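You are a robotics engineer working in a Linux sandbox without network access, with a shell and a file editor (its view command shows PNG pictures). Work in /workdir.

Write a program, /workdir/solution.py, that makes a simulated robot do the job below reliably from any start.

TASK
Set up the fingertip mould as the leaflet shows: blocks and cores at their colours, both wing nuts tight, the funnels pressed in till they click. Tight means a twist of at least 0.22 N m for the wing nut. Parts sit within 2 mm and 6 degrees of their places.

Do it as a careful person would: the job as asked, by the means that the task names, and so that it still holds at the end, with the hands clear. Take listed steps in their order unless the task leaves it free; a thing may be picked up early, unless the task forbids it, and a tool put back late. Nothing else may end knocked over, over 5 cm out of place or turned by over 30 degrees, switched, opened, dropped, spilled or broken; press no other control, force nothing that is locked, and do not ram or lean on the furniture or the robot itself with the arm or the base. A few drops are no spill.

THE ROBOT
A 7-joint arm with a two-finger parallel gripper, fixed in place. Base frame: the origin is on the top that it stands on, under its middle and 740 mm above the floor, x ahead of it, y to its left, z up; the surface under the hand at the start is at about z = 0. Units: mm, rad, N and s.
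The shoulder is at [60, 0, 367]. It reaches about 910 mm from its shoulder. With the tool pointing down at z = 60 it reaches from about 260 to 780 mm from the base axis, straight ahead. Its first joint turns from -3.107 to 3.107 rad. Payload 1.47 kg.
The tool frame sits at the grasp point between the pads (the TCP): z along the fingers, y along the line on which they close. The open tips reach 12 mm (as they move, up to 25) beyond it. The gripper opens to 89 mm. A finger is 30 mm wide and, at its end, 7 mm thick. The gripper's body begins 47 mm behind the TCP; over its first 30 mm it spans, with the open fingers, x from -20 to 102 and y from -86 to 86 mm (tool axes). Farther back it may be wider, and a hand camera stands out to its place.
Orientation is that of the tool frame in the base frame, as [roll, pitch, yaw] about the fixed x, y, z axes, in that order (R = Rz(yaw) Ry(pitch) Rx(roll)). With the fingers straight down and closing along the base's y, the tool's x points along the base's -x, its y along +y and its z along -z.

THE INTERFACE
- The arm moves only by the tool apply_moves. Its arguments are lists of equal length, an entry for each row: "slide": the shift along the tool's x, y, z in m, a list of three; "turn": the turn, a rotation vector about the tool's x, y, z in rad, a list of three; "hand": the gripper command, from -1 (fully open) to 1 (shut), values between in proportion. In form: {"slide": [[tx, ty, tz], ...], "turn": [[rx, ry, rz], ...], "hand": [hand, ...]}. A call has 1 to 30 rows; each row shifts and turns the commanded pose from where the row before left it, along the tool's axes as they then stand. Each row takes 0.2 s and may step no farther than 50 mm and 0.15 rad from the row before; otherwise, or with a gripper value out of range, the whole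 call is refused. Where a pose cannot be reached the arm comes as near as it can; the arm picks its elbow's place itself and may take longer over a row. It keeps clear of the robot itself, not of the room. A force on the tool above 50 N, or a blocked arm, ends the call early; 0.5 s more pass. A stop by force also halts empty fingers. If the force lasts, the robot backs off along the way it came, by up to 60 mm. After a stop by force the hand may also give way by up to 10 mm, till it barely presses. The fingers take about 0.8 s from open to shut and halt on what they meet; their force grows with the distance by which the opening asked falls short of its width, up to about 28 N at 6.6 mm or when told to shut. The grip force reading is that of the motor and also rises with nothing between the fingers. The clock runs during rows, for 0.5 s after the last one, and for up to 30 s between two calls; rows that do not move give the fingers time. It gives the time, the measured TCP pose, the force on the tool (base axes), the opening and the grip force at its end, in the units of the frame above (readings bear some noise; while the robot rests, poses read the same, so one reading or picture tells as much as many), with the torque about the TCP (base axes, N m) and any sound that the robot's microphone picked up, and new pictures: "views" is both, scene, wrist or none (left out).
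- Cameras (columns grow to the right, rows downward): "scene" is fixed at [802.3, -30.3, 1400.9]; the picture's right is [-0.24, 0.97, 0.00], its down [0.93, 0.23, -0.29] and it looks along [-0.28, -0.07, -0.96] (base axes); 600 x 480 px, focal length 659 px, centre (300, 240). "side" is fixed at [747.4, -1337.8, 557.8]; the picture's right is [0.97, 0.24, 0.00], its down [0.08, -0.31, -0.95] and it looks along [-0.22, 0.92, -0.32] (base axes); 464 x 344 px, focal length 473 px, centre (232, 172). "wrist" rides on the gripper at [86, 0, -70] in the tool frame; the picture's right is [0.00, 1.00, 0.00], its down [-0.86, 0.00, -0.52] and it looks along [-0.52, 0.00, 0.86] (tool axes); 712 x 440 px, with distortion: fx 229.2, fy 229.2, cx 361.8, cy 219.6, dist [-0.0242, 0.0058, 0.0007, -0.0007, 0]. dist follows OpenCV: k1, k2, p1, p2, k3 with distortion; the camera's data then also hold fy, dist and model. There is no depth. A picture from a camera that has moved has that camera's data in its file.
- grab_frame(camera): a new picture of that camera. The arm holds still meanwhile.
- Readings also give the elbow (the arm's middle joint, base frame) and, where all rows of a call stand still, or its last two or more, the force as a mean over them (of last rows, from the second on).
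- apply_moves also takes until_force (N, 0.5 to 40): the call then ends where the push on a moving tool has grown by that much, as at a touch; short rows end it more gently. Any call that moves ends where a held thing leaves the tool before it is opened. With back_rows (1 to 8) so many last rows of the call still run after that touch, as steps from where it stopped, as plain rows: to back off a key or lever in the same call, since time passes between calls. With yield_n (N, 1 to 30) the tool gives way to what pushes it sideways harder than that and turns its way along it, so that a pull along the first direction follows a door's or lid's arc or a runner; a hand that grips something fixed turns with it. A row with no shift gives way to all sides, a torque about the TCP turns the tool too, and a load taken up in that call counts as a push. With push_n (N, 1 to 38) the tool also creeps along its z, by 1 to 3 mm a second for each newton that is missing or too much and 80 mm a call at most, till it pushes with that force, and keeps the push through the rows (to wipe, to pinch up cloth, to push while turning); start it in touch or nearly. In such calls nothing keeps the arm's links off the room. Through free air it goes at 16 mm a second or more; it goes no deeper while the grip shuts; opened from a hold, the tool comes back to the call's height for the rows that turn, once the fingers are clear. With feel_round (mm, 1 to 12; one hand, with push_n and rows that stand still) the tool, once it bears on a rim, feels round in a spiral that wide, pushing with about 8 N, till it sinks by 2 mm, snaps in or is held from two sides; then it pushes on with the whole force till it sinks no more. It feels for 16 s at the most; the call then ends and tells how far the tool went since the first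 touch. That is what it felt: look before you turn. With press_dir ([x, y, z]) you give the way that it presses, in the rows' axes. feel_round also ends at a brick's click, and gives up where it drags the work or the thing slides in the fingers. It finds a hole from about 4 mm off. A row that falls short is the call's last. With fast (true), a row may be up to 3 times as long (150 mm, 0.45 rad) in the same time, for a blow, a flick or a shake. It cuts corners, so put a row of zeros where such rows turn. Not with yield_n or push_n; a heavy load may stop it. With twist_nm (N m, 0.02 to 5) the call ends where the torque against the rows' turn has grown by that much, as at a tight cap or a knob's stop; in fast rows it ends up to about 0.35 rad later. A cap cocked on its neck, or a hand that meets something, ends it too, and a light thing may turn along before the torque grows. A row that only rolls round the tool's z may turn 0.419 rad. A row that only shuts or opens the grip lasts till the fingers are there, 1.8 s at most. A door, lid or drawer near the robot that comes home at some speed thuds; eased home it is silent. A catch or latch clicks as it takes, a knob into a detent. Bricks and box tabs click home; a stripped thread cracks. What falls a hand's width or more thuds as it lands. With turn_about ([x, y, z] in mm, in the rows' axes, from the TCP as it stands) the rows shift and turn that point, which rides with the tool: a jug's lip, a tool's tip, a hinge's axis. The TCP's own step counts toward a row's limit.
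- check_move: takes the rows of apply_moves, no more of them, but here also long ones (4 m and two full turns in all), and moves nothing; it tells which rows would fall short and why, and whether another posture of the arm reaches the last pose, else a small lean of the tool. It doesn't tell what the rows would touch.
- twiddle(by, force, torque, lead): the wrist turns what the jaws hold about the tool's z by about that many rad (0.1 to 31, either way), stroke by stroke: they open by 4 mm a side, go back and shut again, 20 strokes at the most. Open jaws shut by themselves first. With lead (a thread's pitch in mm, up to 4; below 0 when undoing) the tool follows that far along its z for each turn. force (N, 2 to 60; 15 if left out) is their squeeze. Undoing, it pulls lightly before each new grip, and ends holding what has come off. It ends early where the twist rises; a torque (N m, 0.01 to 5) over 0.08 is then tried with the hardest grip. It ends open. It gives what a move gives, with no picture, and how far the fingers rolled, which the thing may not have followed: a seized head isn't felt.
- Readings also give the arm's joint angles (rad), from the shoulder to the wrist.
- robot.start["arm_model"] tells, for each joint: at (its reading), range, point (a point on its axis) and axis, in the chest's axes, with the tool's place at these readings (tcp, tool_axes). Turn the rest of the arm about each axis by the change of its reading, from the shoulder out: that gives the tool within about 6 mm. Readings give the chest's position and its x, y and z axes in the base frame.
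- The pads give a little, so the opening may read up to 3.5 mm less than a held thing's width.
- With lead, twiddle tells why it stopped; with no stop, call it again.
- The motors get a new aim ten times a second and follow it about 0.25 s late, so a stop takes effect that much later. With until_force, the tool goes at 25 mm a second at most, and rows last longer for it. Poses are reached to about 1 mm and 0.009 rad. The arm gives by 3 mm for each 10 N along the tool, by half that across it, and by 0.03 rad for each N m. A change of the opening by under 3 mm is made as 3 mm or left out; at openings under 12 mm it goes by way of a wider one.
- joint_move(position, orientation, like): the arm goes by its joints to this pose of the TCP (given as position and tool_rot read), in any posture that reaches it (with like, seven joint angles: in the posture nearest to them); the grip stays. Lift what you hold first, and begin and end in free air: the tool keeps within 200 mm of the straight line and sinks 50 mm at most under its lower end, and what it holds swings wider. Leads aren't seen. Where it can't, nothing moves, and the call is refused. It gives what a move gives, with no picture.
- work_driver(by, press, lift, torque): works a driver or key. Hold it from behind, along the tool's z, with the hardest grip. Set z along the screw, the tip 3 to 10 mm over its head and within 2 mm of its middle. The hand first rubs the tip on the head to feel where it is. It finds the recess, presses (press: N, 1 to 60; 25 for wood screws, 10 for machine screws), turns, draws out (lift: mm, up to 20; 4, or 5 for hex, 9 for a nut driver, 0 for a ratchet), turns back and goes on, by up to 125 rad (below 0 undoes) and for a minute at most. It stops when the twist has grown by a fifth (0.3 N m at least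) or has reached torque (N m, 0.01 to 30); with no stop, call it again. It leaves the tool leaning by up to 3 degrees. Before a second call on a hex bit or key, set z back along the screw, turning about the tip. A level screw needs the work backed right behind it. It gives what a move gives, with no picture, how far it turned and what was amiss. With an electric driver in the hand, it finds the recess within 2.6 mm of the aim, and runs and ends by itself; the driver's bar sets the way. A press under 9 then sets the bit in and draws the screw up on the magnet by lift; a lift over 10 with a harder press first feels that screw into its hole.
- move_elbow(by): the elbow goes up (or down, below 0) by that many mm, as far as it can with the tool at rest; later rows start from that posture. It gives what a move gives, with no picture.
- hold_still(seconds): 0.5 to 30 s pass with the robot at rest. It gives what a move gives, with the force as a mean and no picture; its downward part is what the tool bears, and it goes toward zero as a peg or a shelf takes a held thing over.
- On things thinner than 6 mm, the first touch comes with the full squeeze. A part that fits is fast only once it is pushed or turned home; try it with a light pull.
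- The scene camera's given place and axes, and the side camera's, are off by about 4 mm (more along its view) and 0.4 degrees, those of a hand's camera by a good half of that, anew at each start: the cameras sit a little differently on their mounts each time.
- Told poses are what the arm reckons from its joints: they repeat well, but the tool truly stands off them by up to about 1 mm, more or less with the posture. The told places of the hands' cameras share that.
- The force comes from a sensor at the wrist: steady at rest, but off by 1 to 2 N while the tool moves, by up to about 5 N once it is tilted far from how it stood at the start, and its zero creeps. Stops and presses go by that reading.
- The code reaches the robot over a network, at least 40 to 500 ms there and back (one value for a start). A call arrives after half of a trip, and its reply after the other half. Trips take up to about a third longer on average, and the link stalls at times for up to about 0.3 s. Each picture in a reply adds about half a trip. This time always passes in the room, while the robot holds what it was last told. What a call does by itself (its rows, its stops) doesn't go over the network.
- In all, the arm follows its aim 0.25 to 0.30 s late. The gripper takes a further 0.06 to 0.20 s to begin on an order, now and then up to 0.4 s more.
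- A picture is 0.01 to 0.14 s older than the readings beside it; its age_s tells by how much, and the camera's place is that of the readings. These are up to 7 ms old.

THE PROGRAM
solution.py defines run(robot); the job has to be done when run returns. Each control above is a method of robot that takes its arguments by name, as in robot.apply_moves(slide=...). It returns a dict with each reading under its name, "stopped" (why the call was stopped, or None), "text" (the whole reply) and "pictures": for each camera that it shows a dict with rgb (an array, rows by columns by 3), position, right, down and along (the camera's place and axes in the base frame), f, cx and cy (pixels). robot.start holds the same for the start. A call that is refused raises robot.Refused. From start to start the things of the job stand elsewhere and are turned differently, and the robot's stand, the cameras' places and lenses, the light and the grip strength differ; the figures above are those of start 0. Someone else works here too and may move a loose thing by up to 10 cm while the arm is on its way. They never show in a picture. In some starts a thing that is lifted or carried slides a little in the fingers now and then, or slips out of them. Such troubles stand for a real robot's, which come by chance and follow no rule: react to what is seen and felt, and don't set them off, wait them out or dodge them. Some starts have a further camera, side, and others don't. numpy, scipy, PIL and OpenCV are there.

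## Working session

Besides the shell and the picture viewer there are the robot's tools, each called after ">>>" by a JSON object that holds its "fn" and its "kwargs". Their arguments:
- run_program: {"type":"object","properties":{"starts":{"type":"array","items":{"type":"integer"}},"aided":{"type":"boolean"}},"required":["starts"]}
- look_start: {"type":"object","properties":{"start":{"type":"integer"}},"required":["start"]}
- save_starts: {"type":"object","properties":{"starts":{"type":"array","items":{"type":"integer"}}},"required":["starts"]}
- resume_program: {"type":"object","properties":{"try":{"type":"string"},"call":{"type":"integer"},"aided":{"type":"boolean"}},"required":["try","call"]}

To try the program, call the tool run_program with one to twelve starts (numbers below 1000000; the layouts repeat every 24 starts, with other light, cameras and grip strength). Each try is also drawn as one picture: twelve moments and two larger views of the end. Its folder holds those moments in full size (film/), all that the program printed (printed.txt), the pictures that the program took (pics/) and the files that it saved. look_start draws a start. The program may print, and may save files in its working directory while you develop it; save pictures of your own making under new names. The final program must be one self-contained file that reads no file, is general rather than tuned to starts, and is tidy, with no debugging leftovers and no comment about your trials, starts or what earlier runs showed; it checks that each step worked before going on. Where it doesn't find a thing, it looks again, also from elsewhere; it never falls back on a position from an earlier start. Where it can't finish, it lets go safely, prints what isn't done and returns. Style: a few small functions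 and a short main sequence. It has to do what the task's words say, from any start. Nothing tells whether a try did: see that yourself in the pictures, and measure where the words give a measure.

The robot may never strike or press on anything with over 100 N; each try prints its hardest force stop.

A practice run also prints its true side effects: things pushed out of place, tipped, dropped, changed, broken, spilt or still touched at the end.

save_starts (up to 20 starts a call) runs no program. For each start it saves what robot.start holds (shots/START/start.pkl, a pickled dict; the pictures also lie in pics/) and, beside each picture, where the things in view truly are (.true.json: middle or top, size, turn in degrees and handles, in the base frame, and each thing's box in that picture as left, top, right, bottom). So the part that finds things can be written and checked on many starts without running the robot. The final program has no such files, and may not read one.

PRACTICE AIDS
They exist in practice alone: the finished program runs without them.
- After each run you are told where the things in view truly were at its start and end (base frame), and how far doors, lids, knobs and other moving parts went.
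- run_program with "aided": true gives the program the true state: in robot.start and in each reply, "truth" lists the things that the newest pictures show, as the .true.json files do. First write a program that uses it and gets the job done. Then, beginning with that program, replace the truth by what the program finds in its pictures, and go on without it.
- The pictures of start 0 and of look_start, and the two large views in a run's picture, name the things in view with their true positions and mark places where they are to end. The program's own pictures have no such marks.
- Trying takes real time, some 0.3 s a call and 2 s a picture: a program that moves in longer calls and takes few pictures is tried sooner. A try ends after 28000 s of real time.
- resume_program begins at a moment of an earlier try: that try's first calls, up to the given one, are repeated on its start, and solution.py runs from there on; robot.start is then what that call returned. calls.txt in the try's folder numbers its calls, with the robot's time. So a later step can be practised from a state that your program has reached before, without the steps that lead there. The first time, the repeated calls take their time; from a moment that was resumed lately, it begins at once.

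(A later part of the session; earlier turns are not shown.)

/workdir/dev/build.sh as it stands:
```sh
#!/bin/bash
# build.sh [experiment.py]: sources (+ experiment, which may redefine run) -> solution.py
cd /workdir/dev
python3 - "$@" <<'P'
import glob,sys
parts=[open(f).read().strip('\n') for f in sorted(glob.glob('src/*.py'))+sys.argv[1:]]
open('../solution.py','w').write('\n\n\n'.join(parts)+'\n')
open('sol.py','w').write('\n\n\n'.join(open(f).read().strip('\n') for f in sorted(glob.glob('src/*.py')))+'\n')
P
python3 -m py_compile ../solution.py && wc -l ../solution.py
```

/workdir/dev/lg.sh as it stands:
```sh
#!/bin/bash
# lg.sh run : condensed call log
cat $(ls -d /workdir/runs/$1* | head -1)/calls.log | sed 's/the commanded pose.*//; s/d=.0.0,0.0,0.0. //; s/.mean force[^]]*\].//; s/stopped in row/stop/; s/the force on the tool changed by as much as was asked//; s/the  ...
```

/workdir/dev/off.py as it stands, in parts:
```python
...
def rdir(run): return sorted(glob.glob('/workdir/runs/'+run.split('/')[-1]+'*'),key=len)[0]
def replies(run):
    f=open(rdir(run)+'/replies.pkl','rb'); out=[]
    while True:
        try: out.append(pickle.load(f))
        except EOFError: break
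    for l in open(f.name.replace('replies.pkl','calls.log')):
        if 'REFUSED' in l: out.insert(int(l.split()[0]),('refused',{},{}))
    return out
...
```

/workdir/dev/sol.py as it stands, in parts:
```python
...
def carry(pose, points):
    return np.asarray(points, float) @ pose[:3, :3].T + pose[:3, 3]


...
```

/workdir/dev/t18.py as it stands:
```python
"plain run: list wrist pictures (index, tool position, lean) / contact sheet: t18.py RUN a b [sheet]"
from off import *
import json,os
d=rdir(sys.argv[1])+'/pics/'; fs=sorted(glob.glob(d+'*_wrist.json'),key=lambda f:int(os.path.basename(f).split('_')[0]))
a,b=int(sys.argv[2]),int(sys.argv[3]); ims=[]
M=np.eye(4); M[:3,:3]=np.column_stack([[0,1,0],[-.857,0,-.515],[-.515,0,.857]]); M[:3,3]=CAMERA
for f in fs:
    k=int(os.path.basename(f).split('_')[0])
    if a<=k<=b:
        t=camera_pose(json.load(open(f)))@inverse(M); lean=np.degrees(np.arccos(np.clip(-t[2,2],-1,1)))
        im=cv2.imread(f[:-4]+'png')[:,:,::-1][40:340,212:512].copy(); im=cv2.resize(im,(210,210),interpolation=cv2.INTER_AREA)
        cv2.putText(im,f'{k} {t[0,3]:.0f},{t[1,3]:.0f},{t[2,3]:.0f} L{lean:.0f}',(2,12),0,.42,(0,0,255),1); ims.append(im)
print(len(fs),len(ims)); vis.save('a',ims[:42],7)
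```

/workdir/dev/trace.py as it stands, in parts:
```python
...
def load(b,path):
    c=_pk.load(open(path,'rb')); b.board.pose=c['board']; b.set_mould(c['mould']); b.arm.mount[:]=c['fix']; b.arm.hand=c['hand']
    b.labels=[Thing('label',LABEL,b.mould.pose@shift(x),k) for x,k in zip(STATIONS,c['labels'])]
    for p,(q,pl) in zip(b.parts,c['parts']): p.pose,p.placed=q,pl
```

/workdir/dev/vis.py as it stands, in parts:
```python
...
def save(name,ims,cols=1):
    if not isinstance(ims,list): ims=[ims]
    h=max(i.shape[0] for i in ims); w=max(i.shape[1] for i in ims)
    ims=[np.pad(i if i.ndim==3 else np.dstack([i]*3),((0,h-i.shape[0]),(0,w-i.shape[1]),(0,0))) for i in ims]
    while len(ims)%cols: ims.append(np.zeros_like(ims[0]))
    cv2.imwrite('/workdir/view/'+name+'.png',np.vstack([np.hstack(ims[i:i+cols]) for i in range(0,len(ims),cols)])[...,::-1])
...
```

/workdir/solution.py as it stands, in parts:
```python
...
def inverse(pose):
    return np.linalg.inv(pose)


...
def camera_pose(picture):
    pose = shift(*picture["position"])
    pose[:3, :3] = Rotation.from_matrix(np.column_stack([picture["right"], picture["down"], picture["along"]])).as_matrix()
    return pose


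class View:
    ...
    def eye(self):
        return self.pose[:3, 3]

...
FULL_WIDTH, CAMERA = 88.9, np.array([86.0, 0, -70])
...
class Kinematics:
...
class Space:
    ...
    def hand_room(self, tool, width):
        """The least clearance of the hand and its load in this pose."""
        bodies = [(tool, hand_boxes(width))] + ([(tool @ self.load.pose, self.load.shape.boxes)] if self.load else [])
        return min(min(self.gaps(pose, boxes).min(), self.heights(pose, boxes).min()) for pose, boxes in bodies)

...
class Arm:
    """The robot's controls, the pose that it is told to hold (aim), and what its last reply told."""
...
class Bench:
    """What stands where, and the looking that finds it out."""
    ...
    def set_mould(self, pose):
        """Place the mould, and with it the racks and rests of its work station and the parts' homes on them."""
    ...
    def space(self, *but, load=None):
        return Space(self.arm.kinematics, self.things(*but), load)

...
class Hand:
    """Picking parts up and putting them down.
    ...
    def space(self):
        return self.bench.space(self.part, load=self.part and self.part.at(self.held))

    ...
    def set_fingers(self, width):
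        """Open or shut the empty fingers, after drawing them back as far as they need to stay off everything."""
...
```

>>> {"fn": "run_program", "kwargs": {"starts": [112,106], "aided": true}}

```text
start 112: the program ran to its end; ended at 1328 s after 722 calls; force stops 0; side effects: none; picture: runs/057_start112/film.png
truly, at the start (base frame, mm): cavity block middle [266.0, 34.0, 18.0], turned -169.0 degrees; finger core middle [436.0, 86.0, 21.0], turned -31.0 degrees; cavity block middle [192.0, 102.0, 18.0], turned -59.0 degrees; finger core middle [285.0, 182.0, 25.0], turned -45.0 degrees; cavity block middle [334.0, -69.0, 18.0], turned 111.0 degrees; finger core middle [392.0, 68.0, 25.0], turned 50.0 degrees; core plate middle [456.0, 145.0, 16.0], turned -45.0 degrees; keeper bar middle [739.0, -138.0, 17.0], turned -45.0 degrees; wing nut middle [615.0, -195.0, 8.0], turned 108.0 degrees; wing nut middle [503.0, -253.0, 9.0], turned 43.0 degrees; pouring funnel middle [687.0, -174.0, 11.0], turned -109.0 degrees; pouring funnel middle [725.0, -258.0, 36.0], turned -45.0 degrees; pouring funnel middle [773.0, -272.0, 11.0], turned -163.0 degrees
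truly, at the end (base frame, mm): cavity block middle [474.0, -36.0, 26.0], turned -45.0 degrees; finger core middle [469.0, -40.0, 43.0], turned -46.0 degrees; cavity block middle [516.0, -77.0, 26.0], turned -45.0 degrees; finger core middle [511.0, -82.0, 43.0], turned 135.0 degrees; cavity block middle [559.0, -120.0, 26.0], turned 135.0 degrees; finger core middle [553.0, -125.0, 43.0], turned -45.0 degrees; core plate middle [516.0, -78.0, 48.0], turned -45.0 degrees; keeper bar middle [512.0, -83.0, 69.0], turned -45.0 degrees; wing nut middle [588.0, -159.0, 85.0], turned -149.0 degrees; wing nut middle [435.0, -6.0, 85.0], turned 172.0 degrees; pouring funnel middle [484.0, -25.0, 74.0], turned -117.0 degrees; pouring funnel middle [526.0, -68.0, 74.0], turned 8.0 degrees; pouring funnel middle [568.0, -110.0, 74.0], turned -134.0 degrees; leaflet middle [713.0, 108.0, 133.0], turned -44.0 degrees
The mould is set up.
calls 722 time 1220 cpu 196

start 106: the program ran to its end; ended at 1163 s after 677 calls; force stops 0; side effects: none; picture: runs/057_start106/film.png
truly, at the start (base frame, mm): cavity block middle [728.0, -276.0, 18.0], turned 148.0 degrees; finger core middle [653.0, -297.0, 21.0], turned -122.0 degrees; cavity block middle [853.0, -259.0, 18.0], turned 134.0 degrees; finger core middle [585.0, -527.0, 21.0], turned -131.0 degrees; cavity block middle [679.0, -151.0, 18.0], turned -134.0 degrees; finger core middle [661.0, -350.0, 25.0], turned 135.0 degrees; core plate middle [532.0, -365.0, 16.0], turned 136.0 degrees; keeper bar middle [251.0, -74.0, 17.0], turned 135.0 degrees; wing nut middle [561.0, 9.0, 9.0], turned 16.0 degrees; wing nut middle [443.0, 124.0, 11.0], turned 131.0 degrees; pouring funnel middle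 [296.0, -43.0, 11.0], turned 121.0 degrees; pouring funnel middle [264.0, 101.0, 11.0], turned 92.0 degrees; pouring funnel middle [269.0, 241.0, 11.0], turned 172.0 degrees; leaflet middle [271.0, -313.0, 133.0], turned 134.0 degrees
truly, at the end (base frame, mm): cavity block middle [516.0, -176.0, 26.0], turned 135.0 degrees; finger core middle [521.0, -172.0, 43.0], turned 135.0 degrees; cavity block middle [474.0, -135.0, 26.0], turned 135.0 degrees; finger core middle [478.0, -130.0, 43.0], turned 135.0 degrees; cavity block middle [431.0, -92.0, 26.0], turned 135.0 degrees; finger core middle [437.0, -87.0, 43.0], turned 135.0 degrees; core plate middle [474.0, -135.0, 48.0], turned 135.0 degrees; keeper bar middle [479.0, -130.0, 69.0], turned 135.0 degrees; wing nut middle [555.0, -206.0, 85.0], turned 52.0 degrees; wing nut middle [402.0, -53.0, 85.0], turned 0.0 degrees; pouring funnel middle [506.0, -187.0, 74.0], turned 67.0 degrees; pouring funnel middle [421.0, -102.0, 74.0], turned -3.0 degrees; pouring funnel middle [464.0, -145.0, 74.0], turned -25.0 degrees; leaflet middle [271.0, -313.0, 133.0], turned 134.0 degrees
The mould is set up.
calls 677 time 1141 cpu 112
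```

```bash
cd /workdir/dev; ./build.sh
cat > t25.py <<'E'
"set_fingers at the look pose of 054_112 pic 376"
from off import *
import json,time
st=pickle.load(open(rdir('057_start112')+'/replies.pkl','rb'))[2]
a=Arm.__new__(Arm); a.kinematics=Kinematics(st); b=Bench(a)
c=pickle.load(open(rdir('057_start112')+'/s11.pkl','rb')); b.board.pose=c['board']; b.set_mould(c['mould'])
for p,(q,pl) in zip(b.parts,c['parts']): p.pose,p.placed=q,pl
M=np.eye(4); M[:3,:3]=np.column_stack([[0,1,0],[-.857,0,-.515],[-.515,0,.857]]); M[:3,3]=CAMERA
for k,w in ((376,55),(373,55),(339,49),(359,0)):
    a.aim=camera_pose(json.load(open(rdir('054_start112')+f'/pics/{k}_wrist.json')))@inverse(M); a.width=w; sp=b.space(); to=0 if w else 55
    before=[round(sp.hand_room(a.aim,x)) for x in (89,55,25,0)]; p=a.aim
    a.move=lambda t,**kw:setattr(a,'aim',t); a.open_to=lambda w:None
    t=time.time(); Hand(a,b).set_fingers(to)
    print(k,'room',before,'back',(a.aim-p)[:3,3].round(),'room',[round(sp.hand_room(a.aim,x)) for x in (89,55,25,0)],round(time.time()-t,2))
E
python t25.py; ./lg.sh 057_start112 | grep -c "push_n"; cp ../solution.py v3.py; python -m pyflakes ../solution.py 2>/dev/null | head
```

```text
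1837 ../solution.py
376 room [28, 12, -3, -5] back [ 0.  0. 30.] room [43, 24, 11, 10] 0.17
373 room [58, 63, 92, 93] back [0. 0. 0.] room [58, 63, 92, 93] 0.08
339 room [33, 27, 25, 29] back [0. 0. 0.] room [33, 27, 25, 29] 0.1
359 room [33, 27, 26, 30] back [0. 0. 0.] room [33, 27, 26, 30] 0.1
5
```

>>> {"fn": "run_program", "kwargs": {"starts": [116,117]}}

```text
start 116: the program ran to its end; ended at 1309 s after 714 calls; force stops 0; side effects: none; picture: runs/058_start116/film.png
truly, at the start (base frame, mm): cavity block middle [162.0, 274.0, 18.0], turned -96.0 degrees; finger core middle [231.0, 209.0, 21.0], turned 60.0 degrees; cavity block middle [247.0, 461.0, 18.0], turned -84.0 degrees; finger core middle [490.0, 357.0, 21.0], turned -19.0 degrees; cavity block middle [159.0, 136.0, 18.0], turned 13.0 degrees; finger core middle [367.0, 365.0, 7.0], turned -93.0 degrees; core plate middle [425.0, 280.0, 16.0], turned -90.0 degrees; keeper bar middle [425.0, -120.0, 17.0], turned -90.0 degrees; wing nut middle [188.0, -86.0, 9.0], turned -98.0 degrees; wing nut middle [224.0, -218.0, 9.0], turned 168.0 degrees; pouring funnel middle [370.0, -116.0, 11.0], turned -10.0 degrees; pouring funnel middle [304.0, -156.0, 19.0], turned 174.0 degrees; pouring funnel middle [361.0, -326.0, 11.0], turned -116.0 degrees; leaflet middle [575.0, 81.0, 133.0], turned -91.0 degrees
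truly, at the end (base frame, mm): cavity block middle [310.0, 140.0, 26.0], turned 90.0 degrees; finger core middle [304.0, 140.0, 43.0], turned 90.0 degrees; cavity block middle [310.0, 80.0, 26.0], turned 90.0 degrees; finger core middle [303.0, 80.0, 43.0], turned -89.0 degrees; cavity block middle [310.0, 20.0, 26.0], turned 89.0 degrees; finger core middle [304.0, 20.0, 43.0], turned 90.0 degrees; core plate middle [311.0, 80.0, 48.0], turned -90.0 degrees; keeper bar middle [303.0, 80.0, 69.0], turned -90.0 degrees; wing nut middle [303.0, 188.0, 85.0], turned 179.0 degrees; wing nut middle [303.0, -28.0, 85.0], turned -101.0 degrees; pouring funnel middle [325.0, 20.0, 74.0], turned -103.0 degrees; pouring funnel middle [325.0, 140.0, 74.0], turned 92.0 degrees; pouring funnel middle [325.0, 80.0, 74.0], turned -27.0 degrees; leaflet middle [575.0, 81.0, 133.0], turned -91.0 degrees
red block: the fingers missed it
The mould is set up.

start 117: the program ran to its end; ended at 1243 s after 653 calls; force stops 0; side effects: none; picture: runs/058_start117/film.png
truly, at the start (base frame, mm): cavity block middle [749.0, -7.0, 18.0], turned 146.0 degrees; finger core middle [632.0, -160.0, 21.0], turned -24.0 degrees; cavity block middle [806.0, -171.0, 18.0], turned 106.0 degrees; finger core middle [697.0, -383.0, 21.0], turned 119.0 degrees; cavity block middle [627.0, -10.0, 18.0], turned -154.0 degrees; finger core middle [661.0, -279.0, 25.0], turned 135.0 degrees; core plate middle [534.0, -286.0, 16.0], turned 135.0 degrees; keeper bar middle [251.0, -3.0, 17.0], turned 135.0 degrees; wing nut middle [439.0, 271.0, 9.0], turned 37.0 degrees; wing nut middle [353.0, 203.0, 9.0], turned 134.0 degrees; pouring funnel middle [364.0, 87.0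, 11.0], turned -16.0 degrees; pouring funnel middle [217.0, 102.0, 11.0], turned -24.0 degrees; pouring funnel middle [290.0, 211.0, 11.0], turned 87.0 degrees; leaflet middle [322.0, -288.0, 133.0], turned 136.0 degrees
truly, at the end (base frame, mm): cavity block middle [516.0, -106.0, 26.0], turned -45.0 degrees; finger core middle [521.0, -101.0, 43.0], turned 136.0 degrees; cavity block middle [474.0, -63.0, 26.0], turned -45.0 degrees; finger core middle [478.0, -59.0, 43.0], turned -45.0 degrees; cavity block middle [431.0, -21.0, 26.0], turned -45.0 degrees; finger core middle [435.0, -16.0, 43.0], turned 136.0 degrees; core plate middle [473.0, -63.0, 48.0], turned 135.0 degrees; keeper bar middle [478.0, -58.0, 69.0], turned 135.0 degrees; wing nut middle [402.0, 18.0, 85.0], turned -87.0 degrees; wing nut middle [555.0, -135.0, 85.0], turned 48.0 degrees; pouring funnel middle [463.0, -73.0, 74.0], turned 55.0 degrees; pouring funnel middle [506.0, -116.0, 74.0], turned -68.0 degrees; pouring funnel middle [421.0, -31.0, 74.0], turned 37.0 degrees; leaflet middle [322.0, -288.0, 133.0], turned 136.0 degrees
The mould is set up.
```

```bash
cd /workdir/dev; python t18.py 058_start116 25 90
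```

```text
137 16
```

View /workdir/view/a.png

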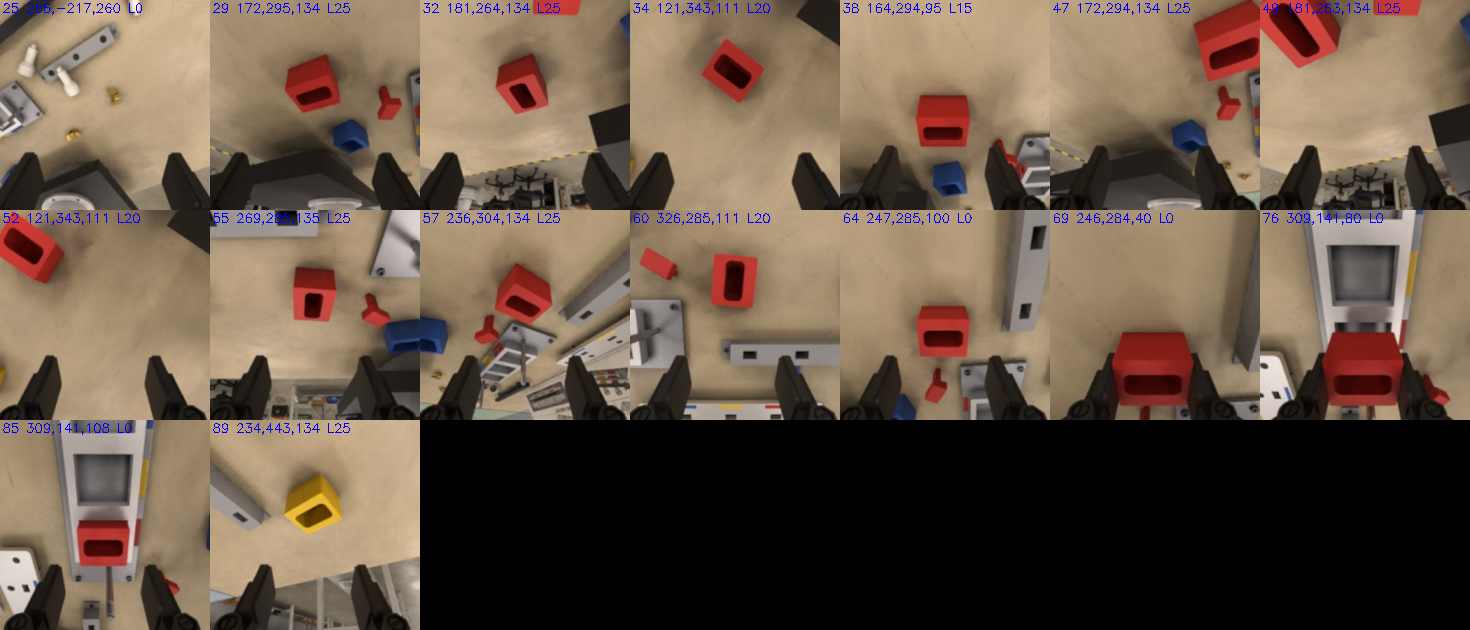

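>>> {"fn": "run_program", "kwargs": {"starts": [118,119,120,121,122,123,124,125]}}

```text
start 118: the program ran to its end; ended at 1217 s after 641 calls; force stops 0; side effects: none; picture: runs/059_start118/film.png
truly, at the start (base frame, mm): cavity block middle [439.0, 235.0, 18.0], turned -139.0 degrees; finger core middle [553.0, 90.0, 21.0], turned 110.0 degrees; cavity block middle [670.0, 303.0, 18.0], turned -147.0 degrees; finger core middle [762.0, 23.0, 21.0], turned 148.0 degrees; cavity block middle [375.0, 110.0, 18.0], turned 143.0 degrees; finger core middle [627.0, 109.0, 12.0], turned -83.0 degrees; core plate middle [640.0, 39.0, 16.0], turned -135.0 degrees; keeper bar middle [357.0, -244.0, 17.0], turned -135.0 degrees; wing nut middle [293.0, 11.0, 9.0], turned 33.0 degrees; wing nut middle [215.0, -340.0, 9.0], turned 99.0 degrees; pouring funnel middle [331.0, -151.0, 11.0], turned -4.0 degrees; pouring funnel middle [237.0, -230.0, 36.0], turned -135.0 degrees; pouring funnel middle [351.0, -323.0, 11.0], turned 103.0 degrees; leaflet middle [593.0, -219.0, 133.0], turned -136.0 degrees
truly, at the end (base frame, mm): cavity block middle [459.0, 21.0, 26.0], turned 45.0 degrees; finger core middle [455.0, 26.0, 43.0], turned -136.0 degrees; cavity block middle [417.0, -21.0, 26.0], turned 45.0 degrees; finger core middle [412.0, -16.0, 43.0], turned -136.0 degrees; cavity block middle [375.0, -63.0, 26.0], turned -135.0 degrees; finger core middle [370.0, -58.0, 43.0], turned -135.0 degrees; core plate middle [417.0, -21.0, 48.0], turned -135.0 degrees; keeper bar middle [413.0, -17.0, 69.0], turned 45.0 degrees; wing nut middle [489.0, 60.0, 85.0], turned -134.0 degrees; wing nut middle [336.0, -93.0, 85.0], turned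 -145.0 degrees; pouring funnel middle [469.0, 11.0, 74.0], turned -94.0 degrees; pouring funnel middle [384.0, -73.0, 74.0], turned -164.0 degrees; pouring funnel middle [427.0, -31.0, 74.0], turned -95.0 degrees; leaflet middle [593.0, -219.0, 133.0], turned -136.0 degrees
The mould is set up.

start 119: the program ran to its end; ended at 1261 s after 726 calls; force stops 0; side effects: none; picture: runs/059_start119/film.png
truly, at the start (base frame, mm): cavity block middle [292.0, 37.0, 18.0], turned -79.0 degrees; finger core middle [382.0, 11.0, 21.0], turned -115.0 degrees; cavity block middle [246.0, 119.0, 18.0], turned 144.0 degrees; finger core middle [285.0, 182.0, 25.0], turned -45.0 degrees; cavity block middle [350.0, -123.0, 18.0], turned -79.0 degrees; finger core middle [361.0, 67.0, 21.0], turned 66.0 degrees; core plate middle [456.0, 145.0, 16.0], turned -45.0 degrees; keeper bar middle [739.0, -138.0, 17.0], turned -45.0 degrees; wing nut middle [491.0, -253.0, 9.0], turned 37.0 degrees; wing nut middle [667.0, -426.0, 9.0], turned -92.0 degrees; pouring funnel middle [724.0, -207.0, 11.0], turned -6.0 degrees; pouring funnel middle [630.0, -295.0, 11.0], turned -168.0 degrees; pouring funnel middle [726.0, -288.0, 20.0], turned -169.0 degrees
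truly, at the end (base frame, mm): cavity block middle [474.0, -35.0, 26.0], turned 135.0 degrees; finger core middle [468.0, -40.0, 43.0], turned 135.0 degrees; cavity block middle [516.0, -78.0, 26.0], turned 135.0 degrees; finger core middle [511.0, -82.0, 43.0], turned 135.0 degrees; cavity block middle [559.0, -120.0, 26.0], turned 135.0 degrees; finger core middle [554.0, -125.0, 43.0], turned -46.0 degrees; core plate middle [516.0, -77.0, 48.0], turned -45.0 degrees; keeper bar middle [512.0, -83.0, 69.0], turned -45.0 degrees; wing nut middle [435.0, -6.0, 85.0], turned -67.0 degrees; wing nut middle [588.0, -159.0, 85.0], turned 119.0 degrees; pouring funnel middle [568.0, -110.0, 74.0], turned -43.0 degrees; pouring funnel middle [526.0, -67.0, 74.0], turned -64.0 degrees; pouring funnel middle [484.0, -25.0, 74.0], turned -52.0 degrees; leaflet middle [732.0, 79.0, 133.0], turned -47.0 degrees
The mould is set up.

start 120: the program ran to its end; ended at 1245 s after 654 calls; force stops 0; side effects: none; picture: runs/059_start120/film.png
truly, at the start (base frame, mm): cavity block middle [256.0, -9.0, 18.0], turned -48.0 degrees; finger core middle [341.0, 89.0, 21.0], turned 79.0 degrees; cavity block middle [192.0, 161.0, 18.0], turned 71.0 degrees; finger core middle [285.0, 182.0, 25.0], turned -45.0 degrees; cavity block middle [385.0, -136.0, 18.0], turned 93.0 degrees; finger core middle [329.0, 138.0, 25.0], turned -45.0 degrees; core plate middle [456.0, 145.0, 16.0], turned -45.0 degrees; keeper bar middle [739.0, -138.0, 17.0], turned -45.0 degrees; wing nut middle [513.0, -270.0, 9.0], turned -25.0 degrees; wing nut middle [484.0, -367.0, 9.0], turned -100.0 degrees; pouring funnel middle [674.0, -244.0, 19.0], turned -96.0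 degrees; pouring funnel middle [725.0, -258.0, 36.0], turned -45.0 degrees; pouring funnel middle [751.0, -338.0, 11.0], turned 35.0 degrees
truly, at the end (base frame, mm): cavity block middle [473.0, -35.0, 26.0], turned -45.0 degrees; finger core middle [469.0, -40.0, 43.0], turned 135.0 degrees; cavity block middle [516.0, -78.0, 26.0], turned -45.0 degrees; finger core middle [511.0, -82.0, 43.0], turned 133.0 degrees; cavity block middle [559.0, -120.0, 26.0], turned -45.0 degrees; finger core middle [553.0, -125.0, 43.0], turned 135.0 degrees; core plate middle [516.0, -78.0, 48.0], turned -45.0 degrees; keeper bar middle [512.0, -83.0, 69.0], turned -45.0 degrees; wing nut middle [435.0, -6.0, 85.0], turned 172.0 degrees; wing nut middle [588.0, -159.0, 85.0], turned 120.0 degrees; pouring funnel middle [526.0, -68.0, 74.0], turned 27.0 degrees; pouring funnel middle [568.0, -110.0, 74.0], turned -58.0 degrees; pouring funnel middle [484.0, -25.0, 74.0], turned -86.0 degrees; leaflet middle [717.0, 99.0, 133.0], turned -48.0 degrees
The mould is set up.

start 121: the program ran to its end; ended at 1340 s after 673 calls; force stops 0; side effects: none; picture: runs/059_start121/film.png
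truly, at the start (base frame, mm): cavity block middle [526.0, -527.0, 18.0], turned -172.0 degrees; finger core middle [281.0, -457.0, 21.0], turned -166.0 degrees; cavity block middle [373.0, -505.0, 18.0], turned 3.0 degrees; finger core middle [294.0, -721.0, 21.0], turned -10.0 degrees; cavity block middle [391.0, -401.0, 18.0], turned -114.0 degrees; finger core middle [270.0, -565.0, 25.0], turned 90.0 degrees; core plate middle [170.0, -477.0, 16.0], turned 90.0 degrees; keeper bar middle [175.0, -80.0, 17.0], turned 90.0 degrees; wing nut middle [410.0, -97.0, 9.0], turned 69.0 degrees; wing nut middle [416.0, -23.0, 9.0], turned -112.0 degrees; pouring funnel middle [226.0, -120.0, 11.0], turned 143.0 degrees; pouring funnel middle [215.0, -70.0, 11.0], turned 52.0 degrees; pouring funnel middle [308.0, 67.0, 11.0], turned 137.0 degrees
truly, at the end (base frame, mm): cavity block middle [290.0, -341.0, 26.0], turned -90.0 degrees; finger core middle [297.0, -341.0, 43.0], turned 90.0 degrees; cavity block middle [290.0, -280.0, 26.0], turned 90.0 degrees; finger core middle [297.0, -281.0, 43.0], turned -88.0 degrees; cavity block middle [290.0, -220.0, 26.0], turned -90.0 degrees; finger core middle [296.0, -221.0, 43.0], turned -90.0 degrees; core plate middle [290.0, -280.0, 48.0], turned 90.0 degrees; keeper bar middle [297.0, -281.0, 69.0], turned 90.0 degrees; wing nut middle [297.0, -388.0, 85.0], turned 127.0 degrees; wing nut middle [297.0, -172.0, 85.0], turned -45.0 degrees; pouring funnel middle [276.0, -220.0, 74.0], turned -15.0 degrees; pouring funnel middle [276.0, -340.0, 74.0], turned 124.0 degrees; pouring funnel middle [276.0, -280.0, 74.0], turned 29.0 degrees; leaflet middle [23.0, -356.0, 133.0], turned 89.0 degrees
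red block: the fingers met something beside it
The mould is set up.

start 122: the program ran to its end; ended at 1290 s after 724 calls; force stops 0; side effects: none; picture: runs/059_start122/film.png
truly, at the start (base frame, mm): cavity block middle [254.0, -15.0, 18.0], turned 2.0 degrees; finger core middle [399.0, 33.0, 21.0], turned 91.0 degrees; cavity block middle [159.0, 33.0, 18.0], turned -54.0 degrees; finger core middle [272.0, 204.0, 21.0], turned 44.0 degrees; cavity block middle [307.0, -181.0, 18.0], turned 27.0 degrees; finger core middle [315.0, 125.0, 21.0], turned 90.0 degrees; core plate middle [456.0, 74.0, 16.0], turned -45.0 degrees; keeper bar middle [739.0, -209.0, 17.0], turned -45.0 degrees; wing nut middle [455.0, -366.0, 9.0], turned -81.0 degrees; wing nut middle [585.0, -356.0, 9.0], turned 80.0 degrees; pouring funnel middle [685.0, -191.0, 11.0], turned -108.0 degrees; pouring funnel middle [660.0, -418.0, 11.0], turned 147.0 degrees; pouring funnel middle [701.0, -534.0, 11.0], turned -65.0 degrees
truly, at the end (base frame, mm): cavity block middle [474.0, -106.0, 26.0], turned -45.0 degrees; finger core middle [468.0, -111.0, 43.0], turned -45.0 degrees; cavity block middle [517.0, -149.0, 26.0], turned 135.0 degrees; finger core middle [512.0, -154.0, 43.0], turned -45.0 degrees; cavity block middle [559.0, -191.0, 26.0], turned -45.0 degrees; finger core middle [554.0, -196.0, 43.0], turned 135.0 degrees; core plate middle [516.0, -149.0, 48.0], turned -45.0 degrees; keeper bar middle [511.0, -153.0, 69.0], turned 135.0 degrees; wing nut middle [435.0, -77.0, 85.0], turned 168.0 degrees; wing nut middle [588.0, -230.0, 85.0], turned 62.0 degrees; pouring funnel middle [568.0, -181.0, 74.0], turned 156.0 degrees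; pouring funnel middle [526.0, -139.0, 74.0], turned -116.0 degrees; pouring funnel middle [484.0, -96.0, 74.0], turned -44.0 degrees; leaflet middle [757.0, 2.0, 133.0], turned -45.0 degrees
The mould is set up.

start 123: the program ran to its end; ended at 1196 s after 694 calls; force stops 0; side effects: none; picture: runs/059_start123/film.png
truly, at the start (base frame, mm): cavity block middle [224.0, -129.0, 18.0], turned -142.0 degrees; finger core middle [358.0, 85.0, 21.0], turned -23.0 degrees; cavity block middle [205.0, 73.0, 18.0], turned -62.0 degrees; finger core middle [391.0, 230.0, 21.0], turned -118.0 degrees; cavity block middle [268.0, -215.0, 18.0], turned -165.0 degrees; finger core middle [293.0, 103.0, 25.0], turned -45.0 degrees; core plate middle [421.0, 110.0, 16.0], turned -45.0 degrees; keeper bar middle [704.0, -173.0, 17.0], turned -45.0 degrees; wing nut middle [413.0, -184.0, 9.0], turned 78.0 degrees; wing nut middle [423.0, -401.0, 9.0], turned 14.0 degrees; pouring funnel middle [414.0, -273.0, 11.0], turned -113.0 degrees; pouring funnel middle [670.0, -313.0, 11.0], turned 64.0 degrees; pouring funnel middle [730.0, -334.0, 36.0], turned -45.0 degrees; leaflet middle [645.0, 96.0, 133.0], turned -45.0 degrees
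truly, at the end (base frame, mm): cavity block middle [438.0, -71.0, 26.0], turned 135.0 degrees; finger core middle [433.0, -75.0, 43.0], turned -46.0 degrees; cavity block middle [481.0, -113.0, 26.0], turned -45.0 degrees; finger core middle [475.0, -118.0, 43.0], turned -46.0 degrees; cavity block middle [524.0, -155.0, 26.0], turned 135.0 degrees; finger core middle [518.0, -161.0, 43.0], turned -45.0 degrees; core plate middle [480.0, -113.0, 48.0], turned -45.0 degrees; keeper bar middle [476.0, -118.0, 69.0], turned 135.0 degrees; wing nut middle [400.0, -42.0, 85.0], turned -72.0 degrees; wing nut middle [552.0, -194.0, 85.0], turned 122.0 degrees; pouring funnel middle [448.0, -61.0, 74.0], turned -45.0 degrees; pouring funnel middle [490.0, -103.0, 74.0], turned -87.0 degrees; pouring funnel middle [533.0, -146.0, 74.0], turned 162.0 degrees; leaflet middle [645.0, 96.0, 133.0], turned -45.0 degrees
The mould is set up.

start 124: the program ran to its end; ended at 1223 s after 738 calls; force stops 0; side effects: none; picture: runs/059_start124/film.png
truly, at the start (base frame, mm): cavity block middle [745.0, -227.0, 18.0], turned 16.0 degrees; finger core middle [565.0, -166.0, 21.0], turned 50.0 degrees; cavity block middle [806.0, -287.0, 18.0], turned 141.0 degrees; finger core middle [762.0, -365.0, 21.0], turned -34.0 degrees; cavity block middle [637.0, -207.0, 18.0], turned -130.0 degrees; finger core middle [601.0, -390.0, 21.0], turned 44.0 degrees; core plate middle [534.0, -428.0, 16.0], turned 135.0 degrees; keeper bar middle [251.0, -145.0, 17.0], turned 135.0 degrees; wing nut middle [427.0, -46.0, 9.0], turned -26.0 degrees; wing nut middle [376.0, 110.0, 9.0], turned -83.0 degrees; pouring funnel middle [357.0, -85.0, 11.0],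 turned -23.0 degrees; pouring funnel middle [143.0, -154.0, 11.0], turned -57.0 degrees; pouring funnel middle [310.0, 64.0, 11.0], turned -160.0 degrees; leaflet middle [267.0, -380.0, 133.0], turned 133.0 degrees; leaflet middle [77.0, -602.0, 133.0], turned -45.0 degrees
truly, at the end (base frame, mm): cavity block middle [516.0, -247.0, 26.0], turned -45.0 degrees; finger core middle [521.0, -243.0, 43.0], turned -45.0 degrees; cavity block middle [474.0, -204.0, 26.0], turned -45.0 degrees; finger core middle [479.0, -200.0, 43.0], turned 135.0 degrees; cavity block middle [432.0, -163.0, 26.0], turned 135.0 degrees; finger core middle [437.0, -158.0, 43.0], turned 136.0 degrees; core plate middle [474.0, -205.0, 48.0], turned 135.0 degrees; keeper bar middle [478.0, -200.0, 69.0], turned 135.0 degrees; wing nut middle [555.0, -276.0, 85.0], turned 170.0 degrees; wing nut middle [402.0, -124.0, 85.0], turned -4.0 degrees; pouring funnel middle [507.0, -258.0, 74.0], turned -131.0 degrees; pouring funnel middle [422.0, -173.0, 74.0], turned 5.0 degrees; pouring funnel middle [464.0, -215.0, 74.0], turned 50.0 degrees; leaflet middle [267.0, -380.0, 133.0], turned 133.0 degrees
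core plate: the part slipped out of the fingers
The mould is set up.

start 125: the program ran to its end; ended at 1405 s after 687 calls; force stops 0; side effects: none; picture: runs/059_start125/film.png
truly, at the start (base frame, mm): cavity block middle [221.0, -56.0, 18.0], turned -91.0 degrees; finger core middle [202.0, -144.0, 21.0], turned -41.0 degrees; cavity block middle [230.0, 15.0, 18.0], turned -101.0 degrees; finger core middle [321.0, 125.0, 21.0], turned -133.0 degrees; cavity block middle [123.0, -190.0, 18.0], turned 32.0 degrees; finger core middle [330.0, -35.0, 25.0], turned -90.0 degrees; core plate middle [425.0, -120.0, 16.0], turned -90.0 degrees; keeper bar middle [425.0, -520.0, 17.0], turned -90.0 degrees; wing nut middle [160.0, -394.0, 9.0], turned -138.0 degrees; wing nut middle [257.0, -548.0, 9.0], turned 167.0 degrees; pouring funnel middle [280.0, -495.0, 11.0], turned 174.0 degrees; pouring funnel middle [282.0, -625.0, 11.0], turned -113.0 degrees; pouring funnel middle [183.0, -756.0, 11.0], turned -144.0 degrees; leaflet middle [578.0, -291.0, 133.0], turned -92.0 degrees
truly, at the end (base frame, mm): cavity block middle [310.0, -260.0, 26.0], turned -90.0 degrees; finger core middle [303.0, -260.0, 43.0], turned -90.0 degrees; cavity block middle [310.0, -320.0, 26.0], turned 90.0 degrees; finger core middle [303.0, -319.0, 43.0], turned 89.0 degrees; cavity block middle [310.0, -379.0, 26.0], turned -90.0 degrees; finger core middle [303.0, -379.0, 43.0], turned 90.0 degrees; core plate middle [310.0, -319.0, 48.0], turned -90.0 degrees; keeper bar middle [304.0, -320.0, 69.0], turned 90.0 degrees; wing nut middle [303.0, -212.0, 85.0], turned 156.0 degrees; wing nut middle [303.0, -428.0, 85.0], turned 172.0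 degrees; pouring funnel middle [324.0, -320.0, 74.0], turned 102.0 degrees; pouring funnel middle [324.0, -380.0, 74.0], turned -88.0 degrees; pouring funnel middle [324.0, -260.0, 74.0], turned -82.0 degrees; leaflet middle [578.0, -291.0, 133.0], turned -92.0 degrees
The mould is set up.
```

```bash
cd /workdir/dev
cmp ../solution.py v3.py && cmp ../solution.py ../runs/059_start125/solution.py && echo "solution.py is the tested file"; grep -n "open(\|pickle\|truth\|imread\|imwrite" ../solution.py | head; grep -n "^import\|^from" ../solution.py
cat > t26.py <<'E'
"end pictures of the last ten tries, and start 121's first block"
from off import *
import json,os
ims=[]
for s in range(116,126):
    d=glob.glob(f'../runs/05[89]_start{s}')[0]+'/pics/'
    fs=sorted(glob.glob(d+'*_wrist.png'),key=lambda f:int(os.path.basename(f).split('_')[0]))
    def score(f):
        c=camera_pose(json.load(open(f[:-3]+'json'))); im=cv2.imread(f).astype(int)
        return min(((im[...,0]-im[...,2])>45).sum(),((im[...,2]-im[...,1])>70).sum())
    f=max(fs[-16:],key=score); im=cv2.imread(f)[:,:,::-1][20:380,140:580].copy()
    cv2.putText(im,f'{s} {os.path.basename(f)[:4]}',(4,18),0,.6,(0,0,255),2); ims.append(cv2.resize(im,(385,315),interpolation=cv2.INTER_AREA))
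vis.save('b',ims,4)
E
python t26.py; python t18.py 059_start121 28 72
```

```text
solution.py is the tested file
6:from dataclasses import dataclass, replace
7:from itertools import product
9:import cv2
10:import numpy as np
11:from scipy.spatial import ConvexHull, cKDTree
12:from scipy.spatial.transform import Rotation
122 12
```

View /workdir/view/b.png

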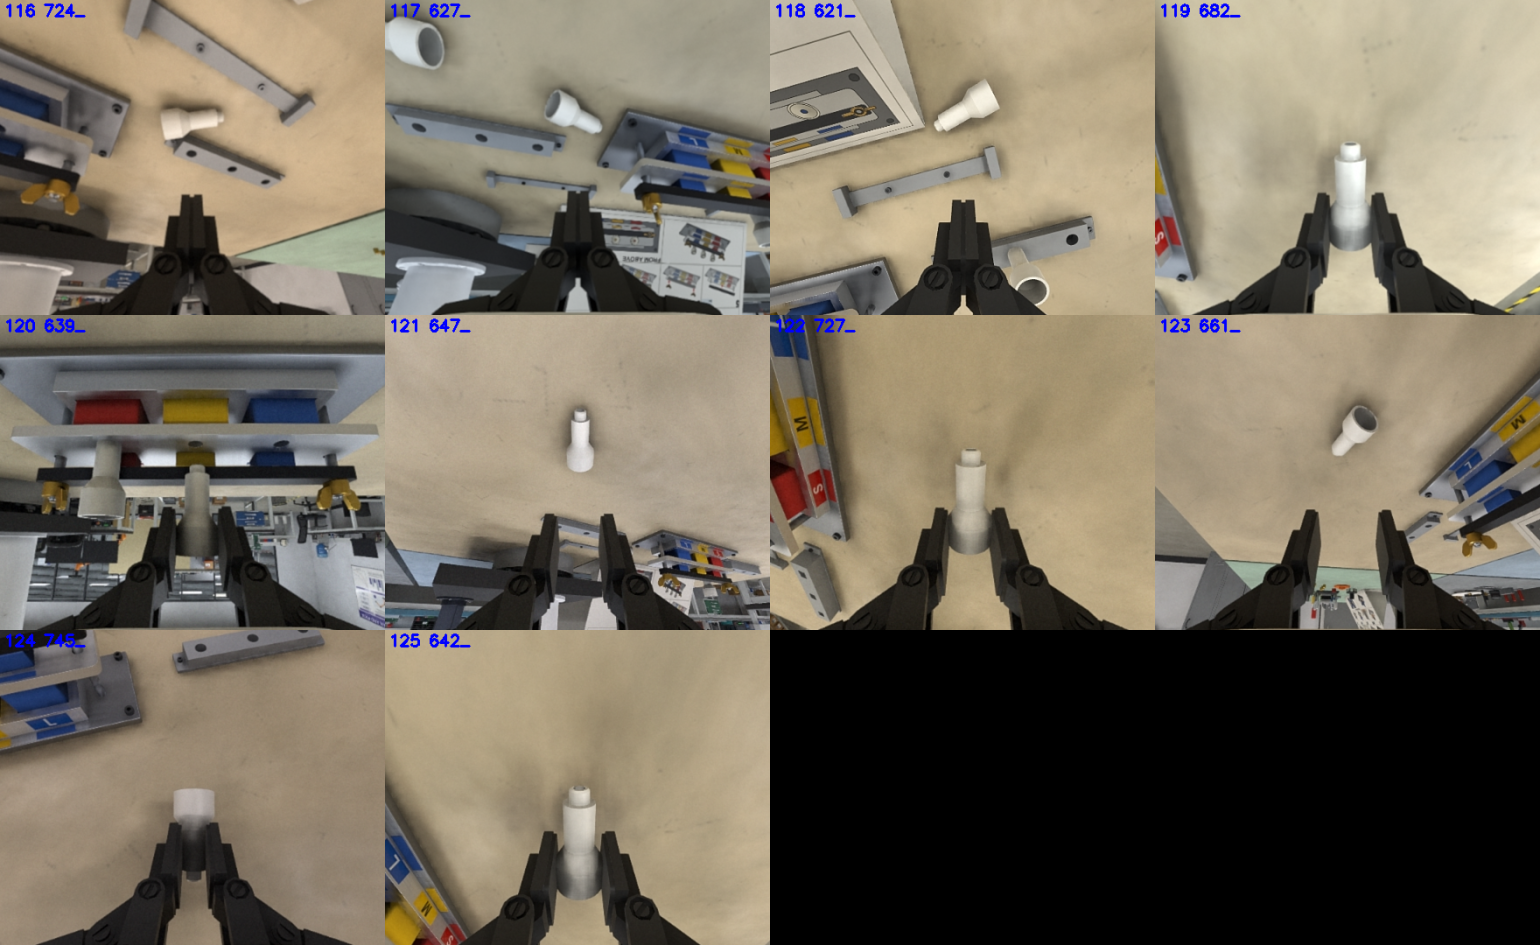

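View /workdir/view/a.png

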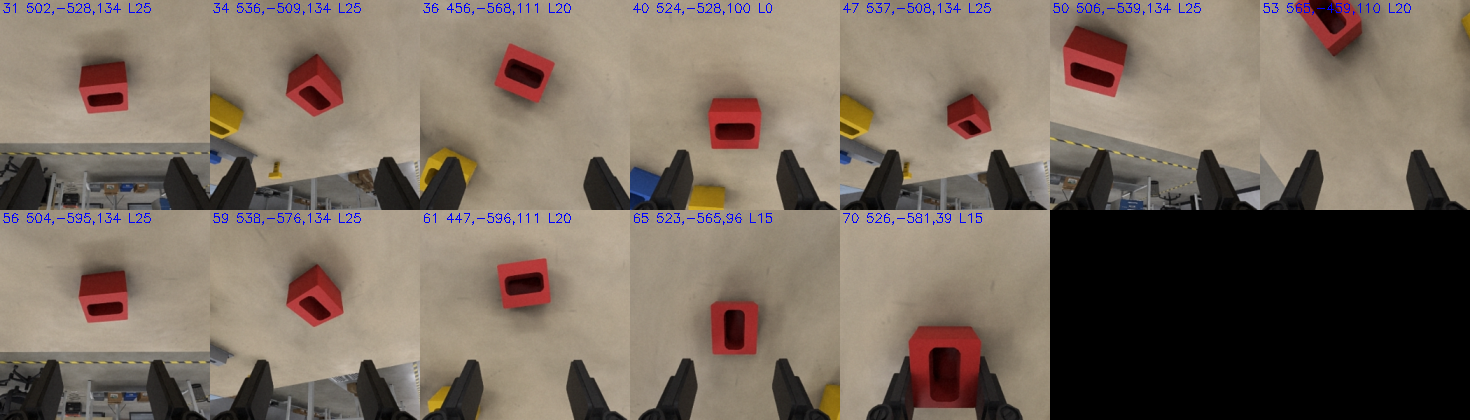

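```bash
cd /workdir/dev; cat > t26.py <<'E'
"views of the assembled mould in the last ten tries"
from off import *
import json,os
P={116:(310,80),117:(474,-63),118:(417,-21),119:(516,-78),120:(516,-78),121:(290,-280),122:(516,-149),123:(481,-113),124:(474,-205),125:(310,-320)}
ims=[]
for s,(x,y) in P.items():
    d=glob.glob(f'../runs/05[89]_start{s}')[0]+'/pics/'
    fs=sorted(glob.glob(d+'*_wrist.png'),key=lambda f:int(os.path.basename(f).split('_')[0]))
    def where(f):
        q=carry(inverse(camera_pose(json.load(open(f[:-3]+'json')))),np.array([x,y,35.])); return q,229*q[:2]/max(q[2],1)+[362,220]
    def score(f):
        q,u=where(f)
        if q[2]<60 or not(100<u[0]<610 and 40<u[1]<300): return -1
        im=cv2.imread(f).astype(int); b,g,r=im[...,0],im[...,1],im[...,2]
        return min(((b>1.5*r+10)&(b>g*1.2)).sum(),((r>2*g+10)&(r>2*b)).sum())
    f=max(fs[-45:],key=score); q,u=where(f); k=q[2]/229*385/260
    im=cv2.warpAffine(cv2.imread(f)[:,:,::-1],np.array([[k,0,192-k*u[0]],[0,k,157-k*u[1]]]),(385,315),flags=cv2.INTER_CUBIC)
    im=(255*(im/255.)**.75).astype(np.uint8).copy(); cv2.putText(im,f'{s} {os.path.basename(f)[:3]}',(4,18),0,.6,(0,0,255),2); ims.append(im)
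vis.save('b',ims,4)
E
python t26.py
```

```text
(no output)
```

View /workdir/view/b.png

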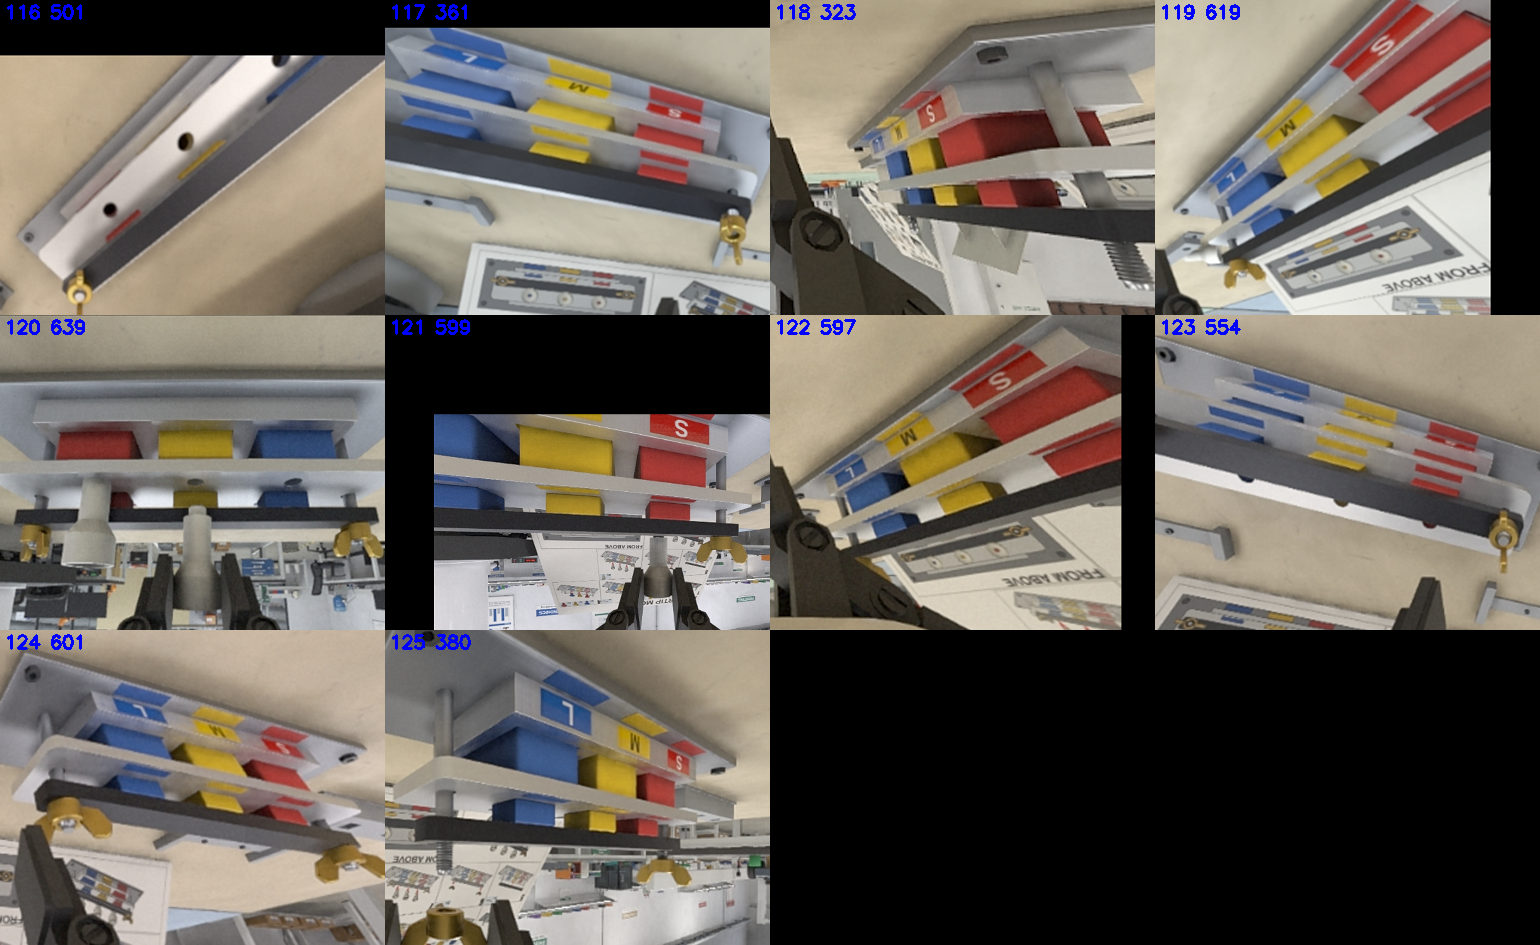

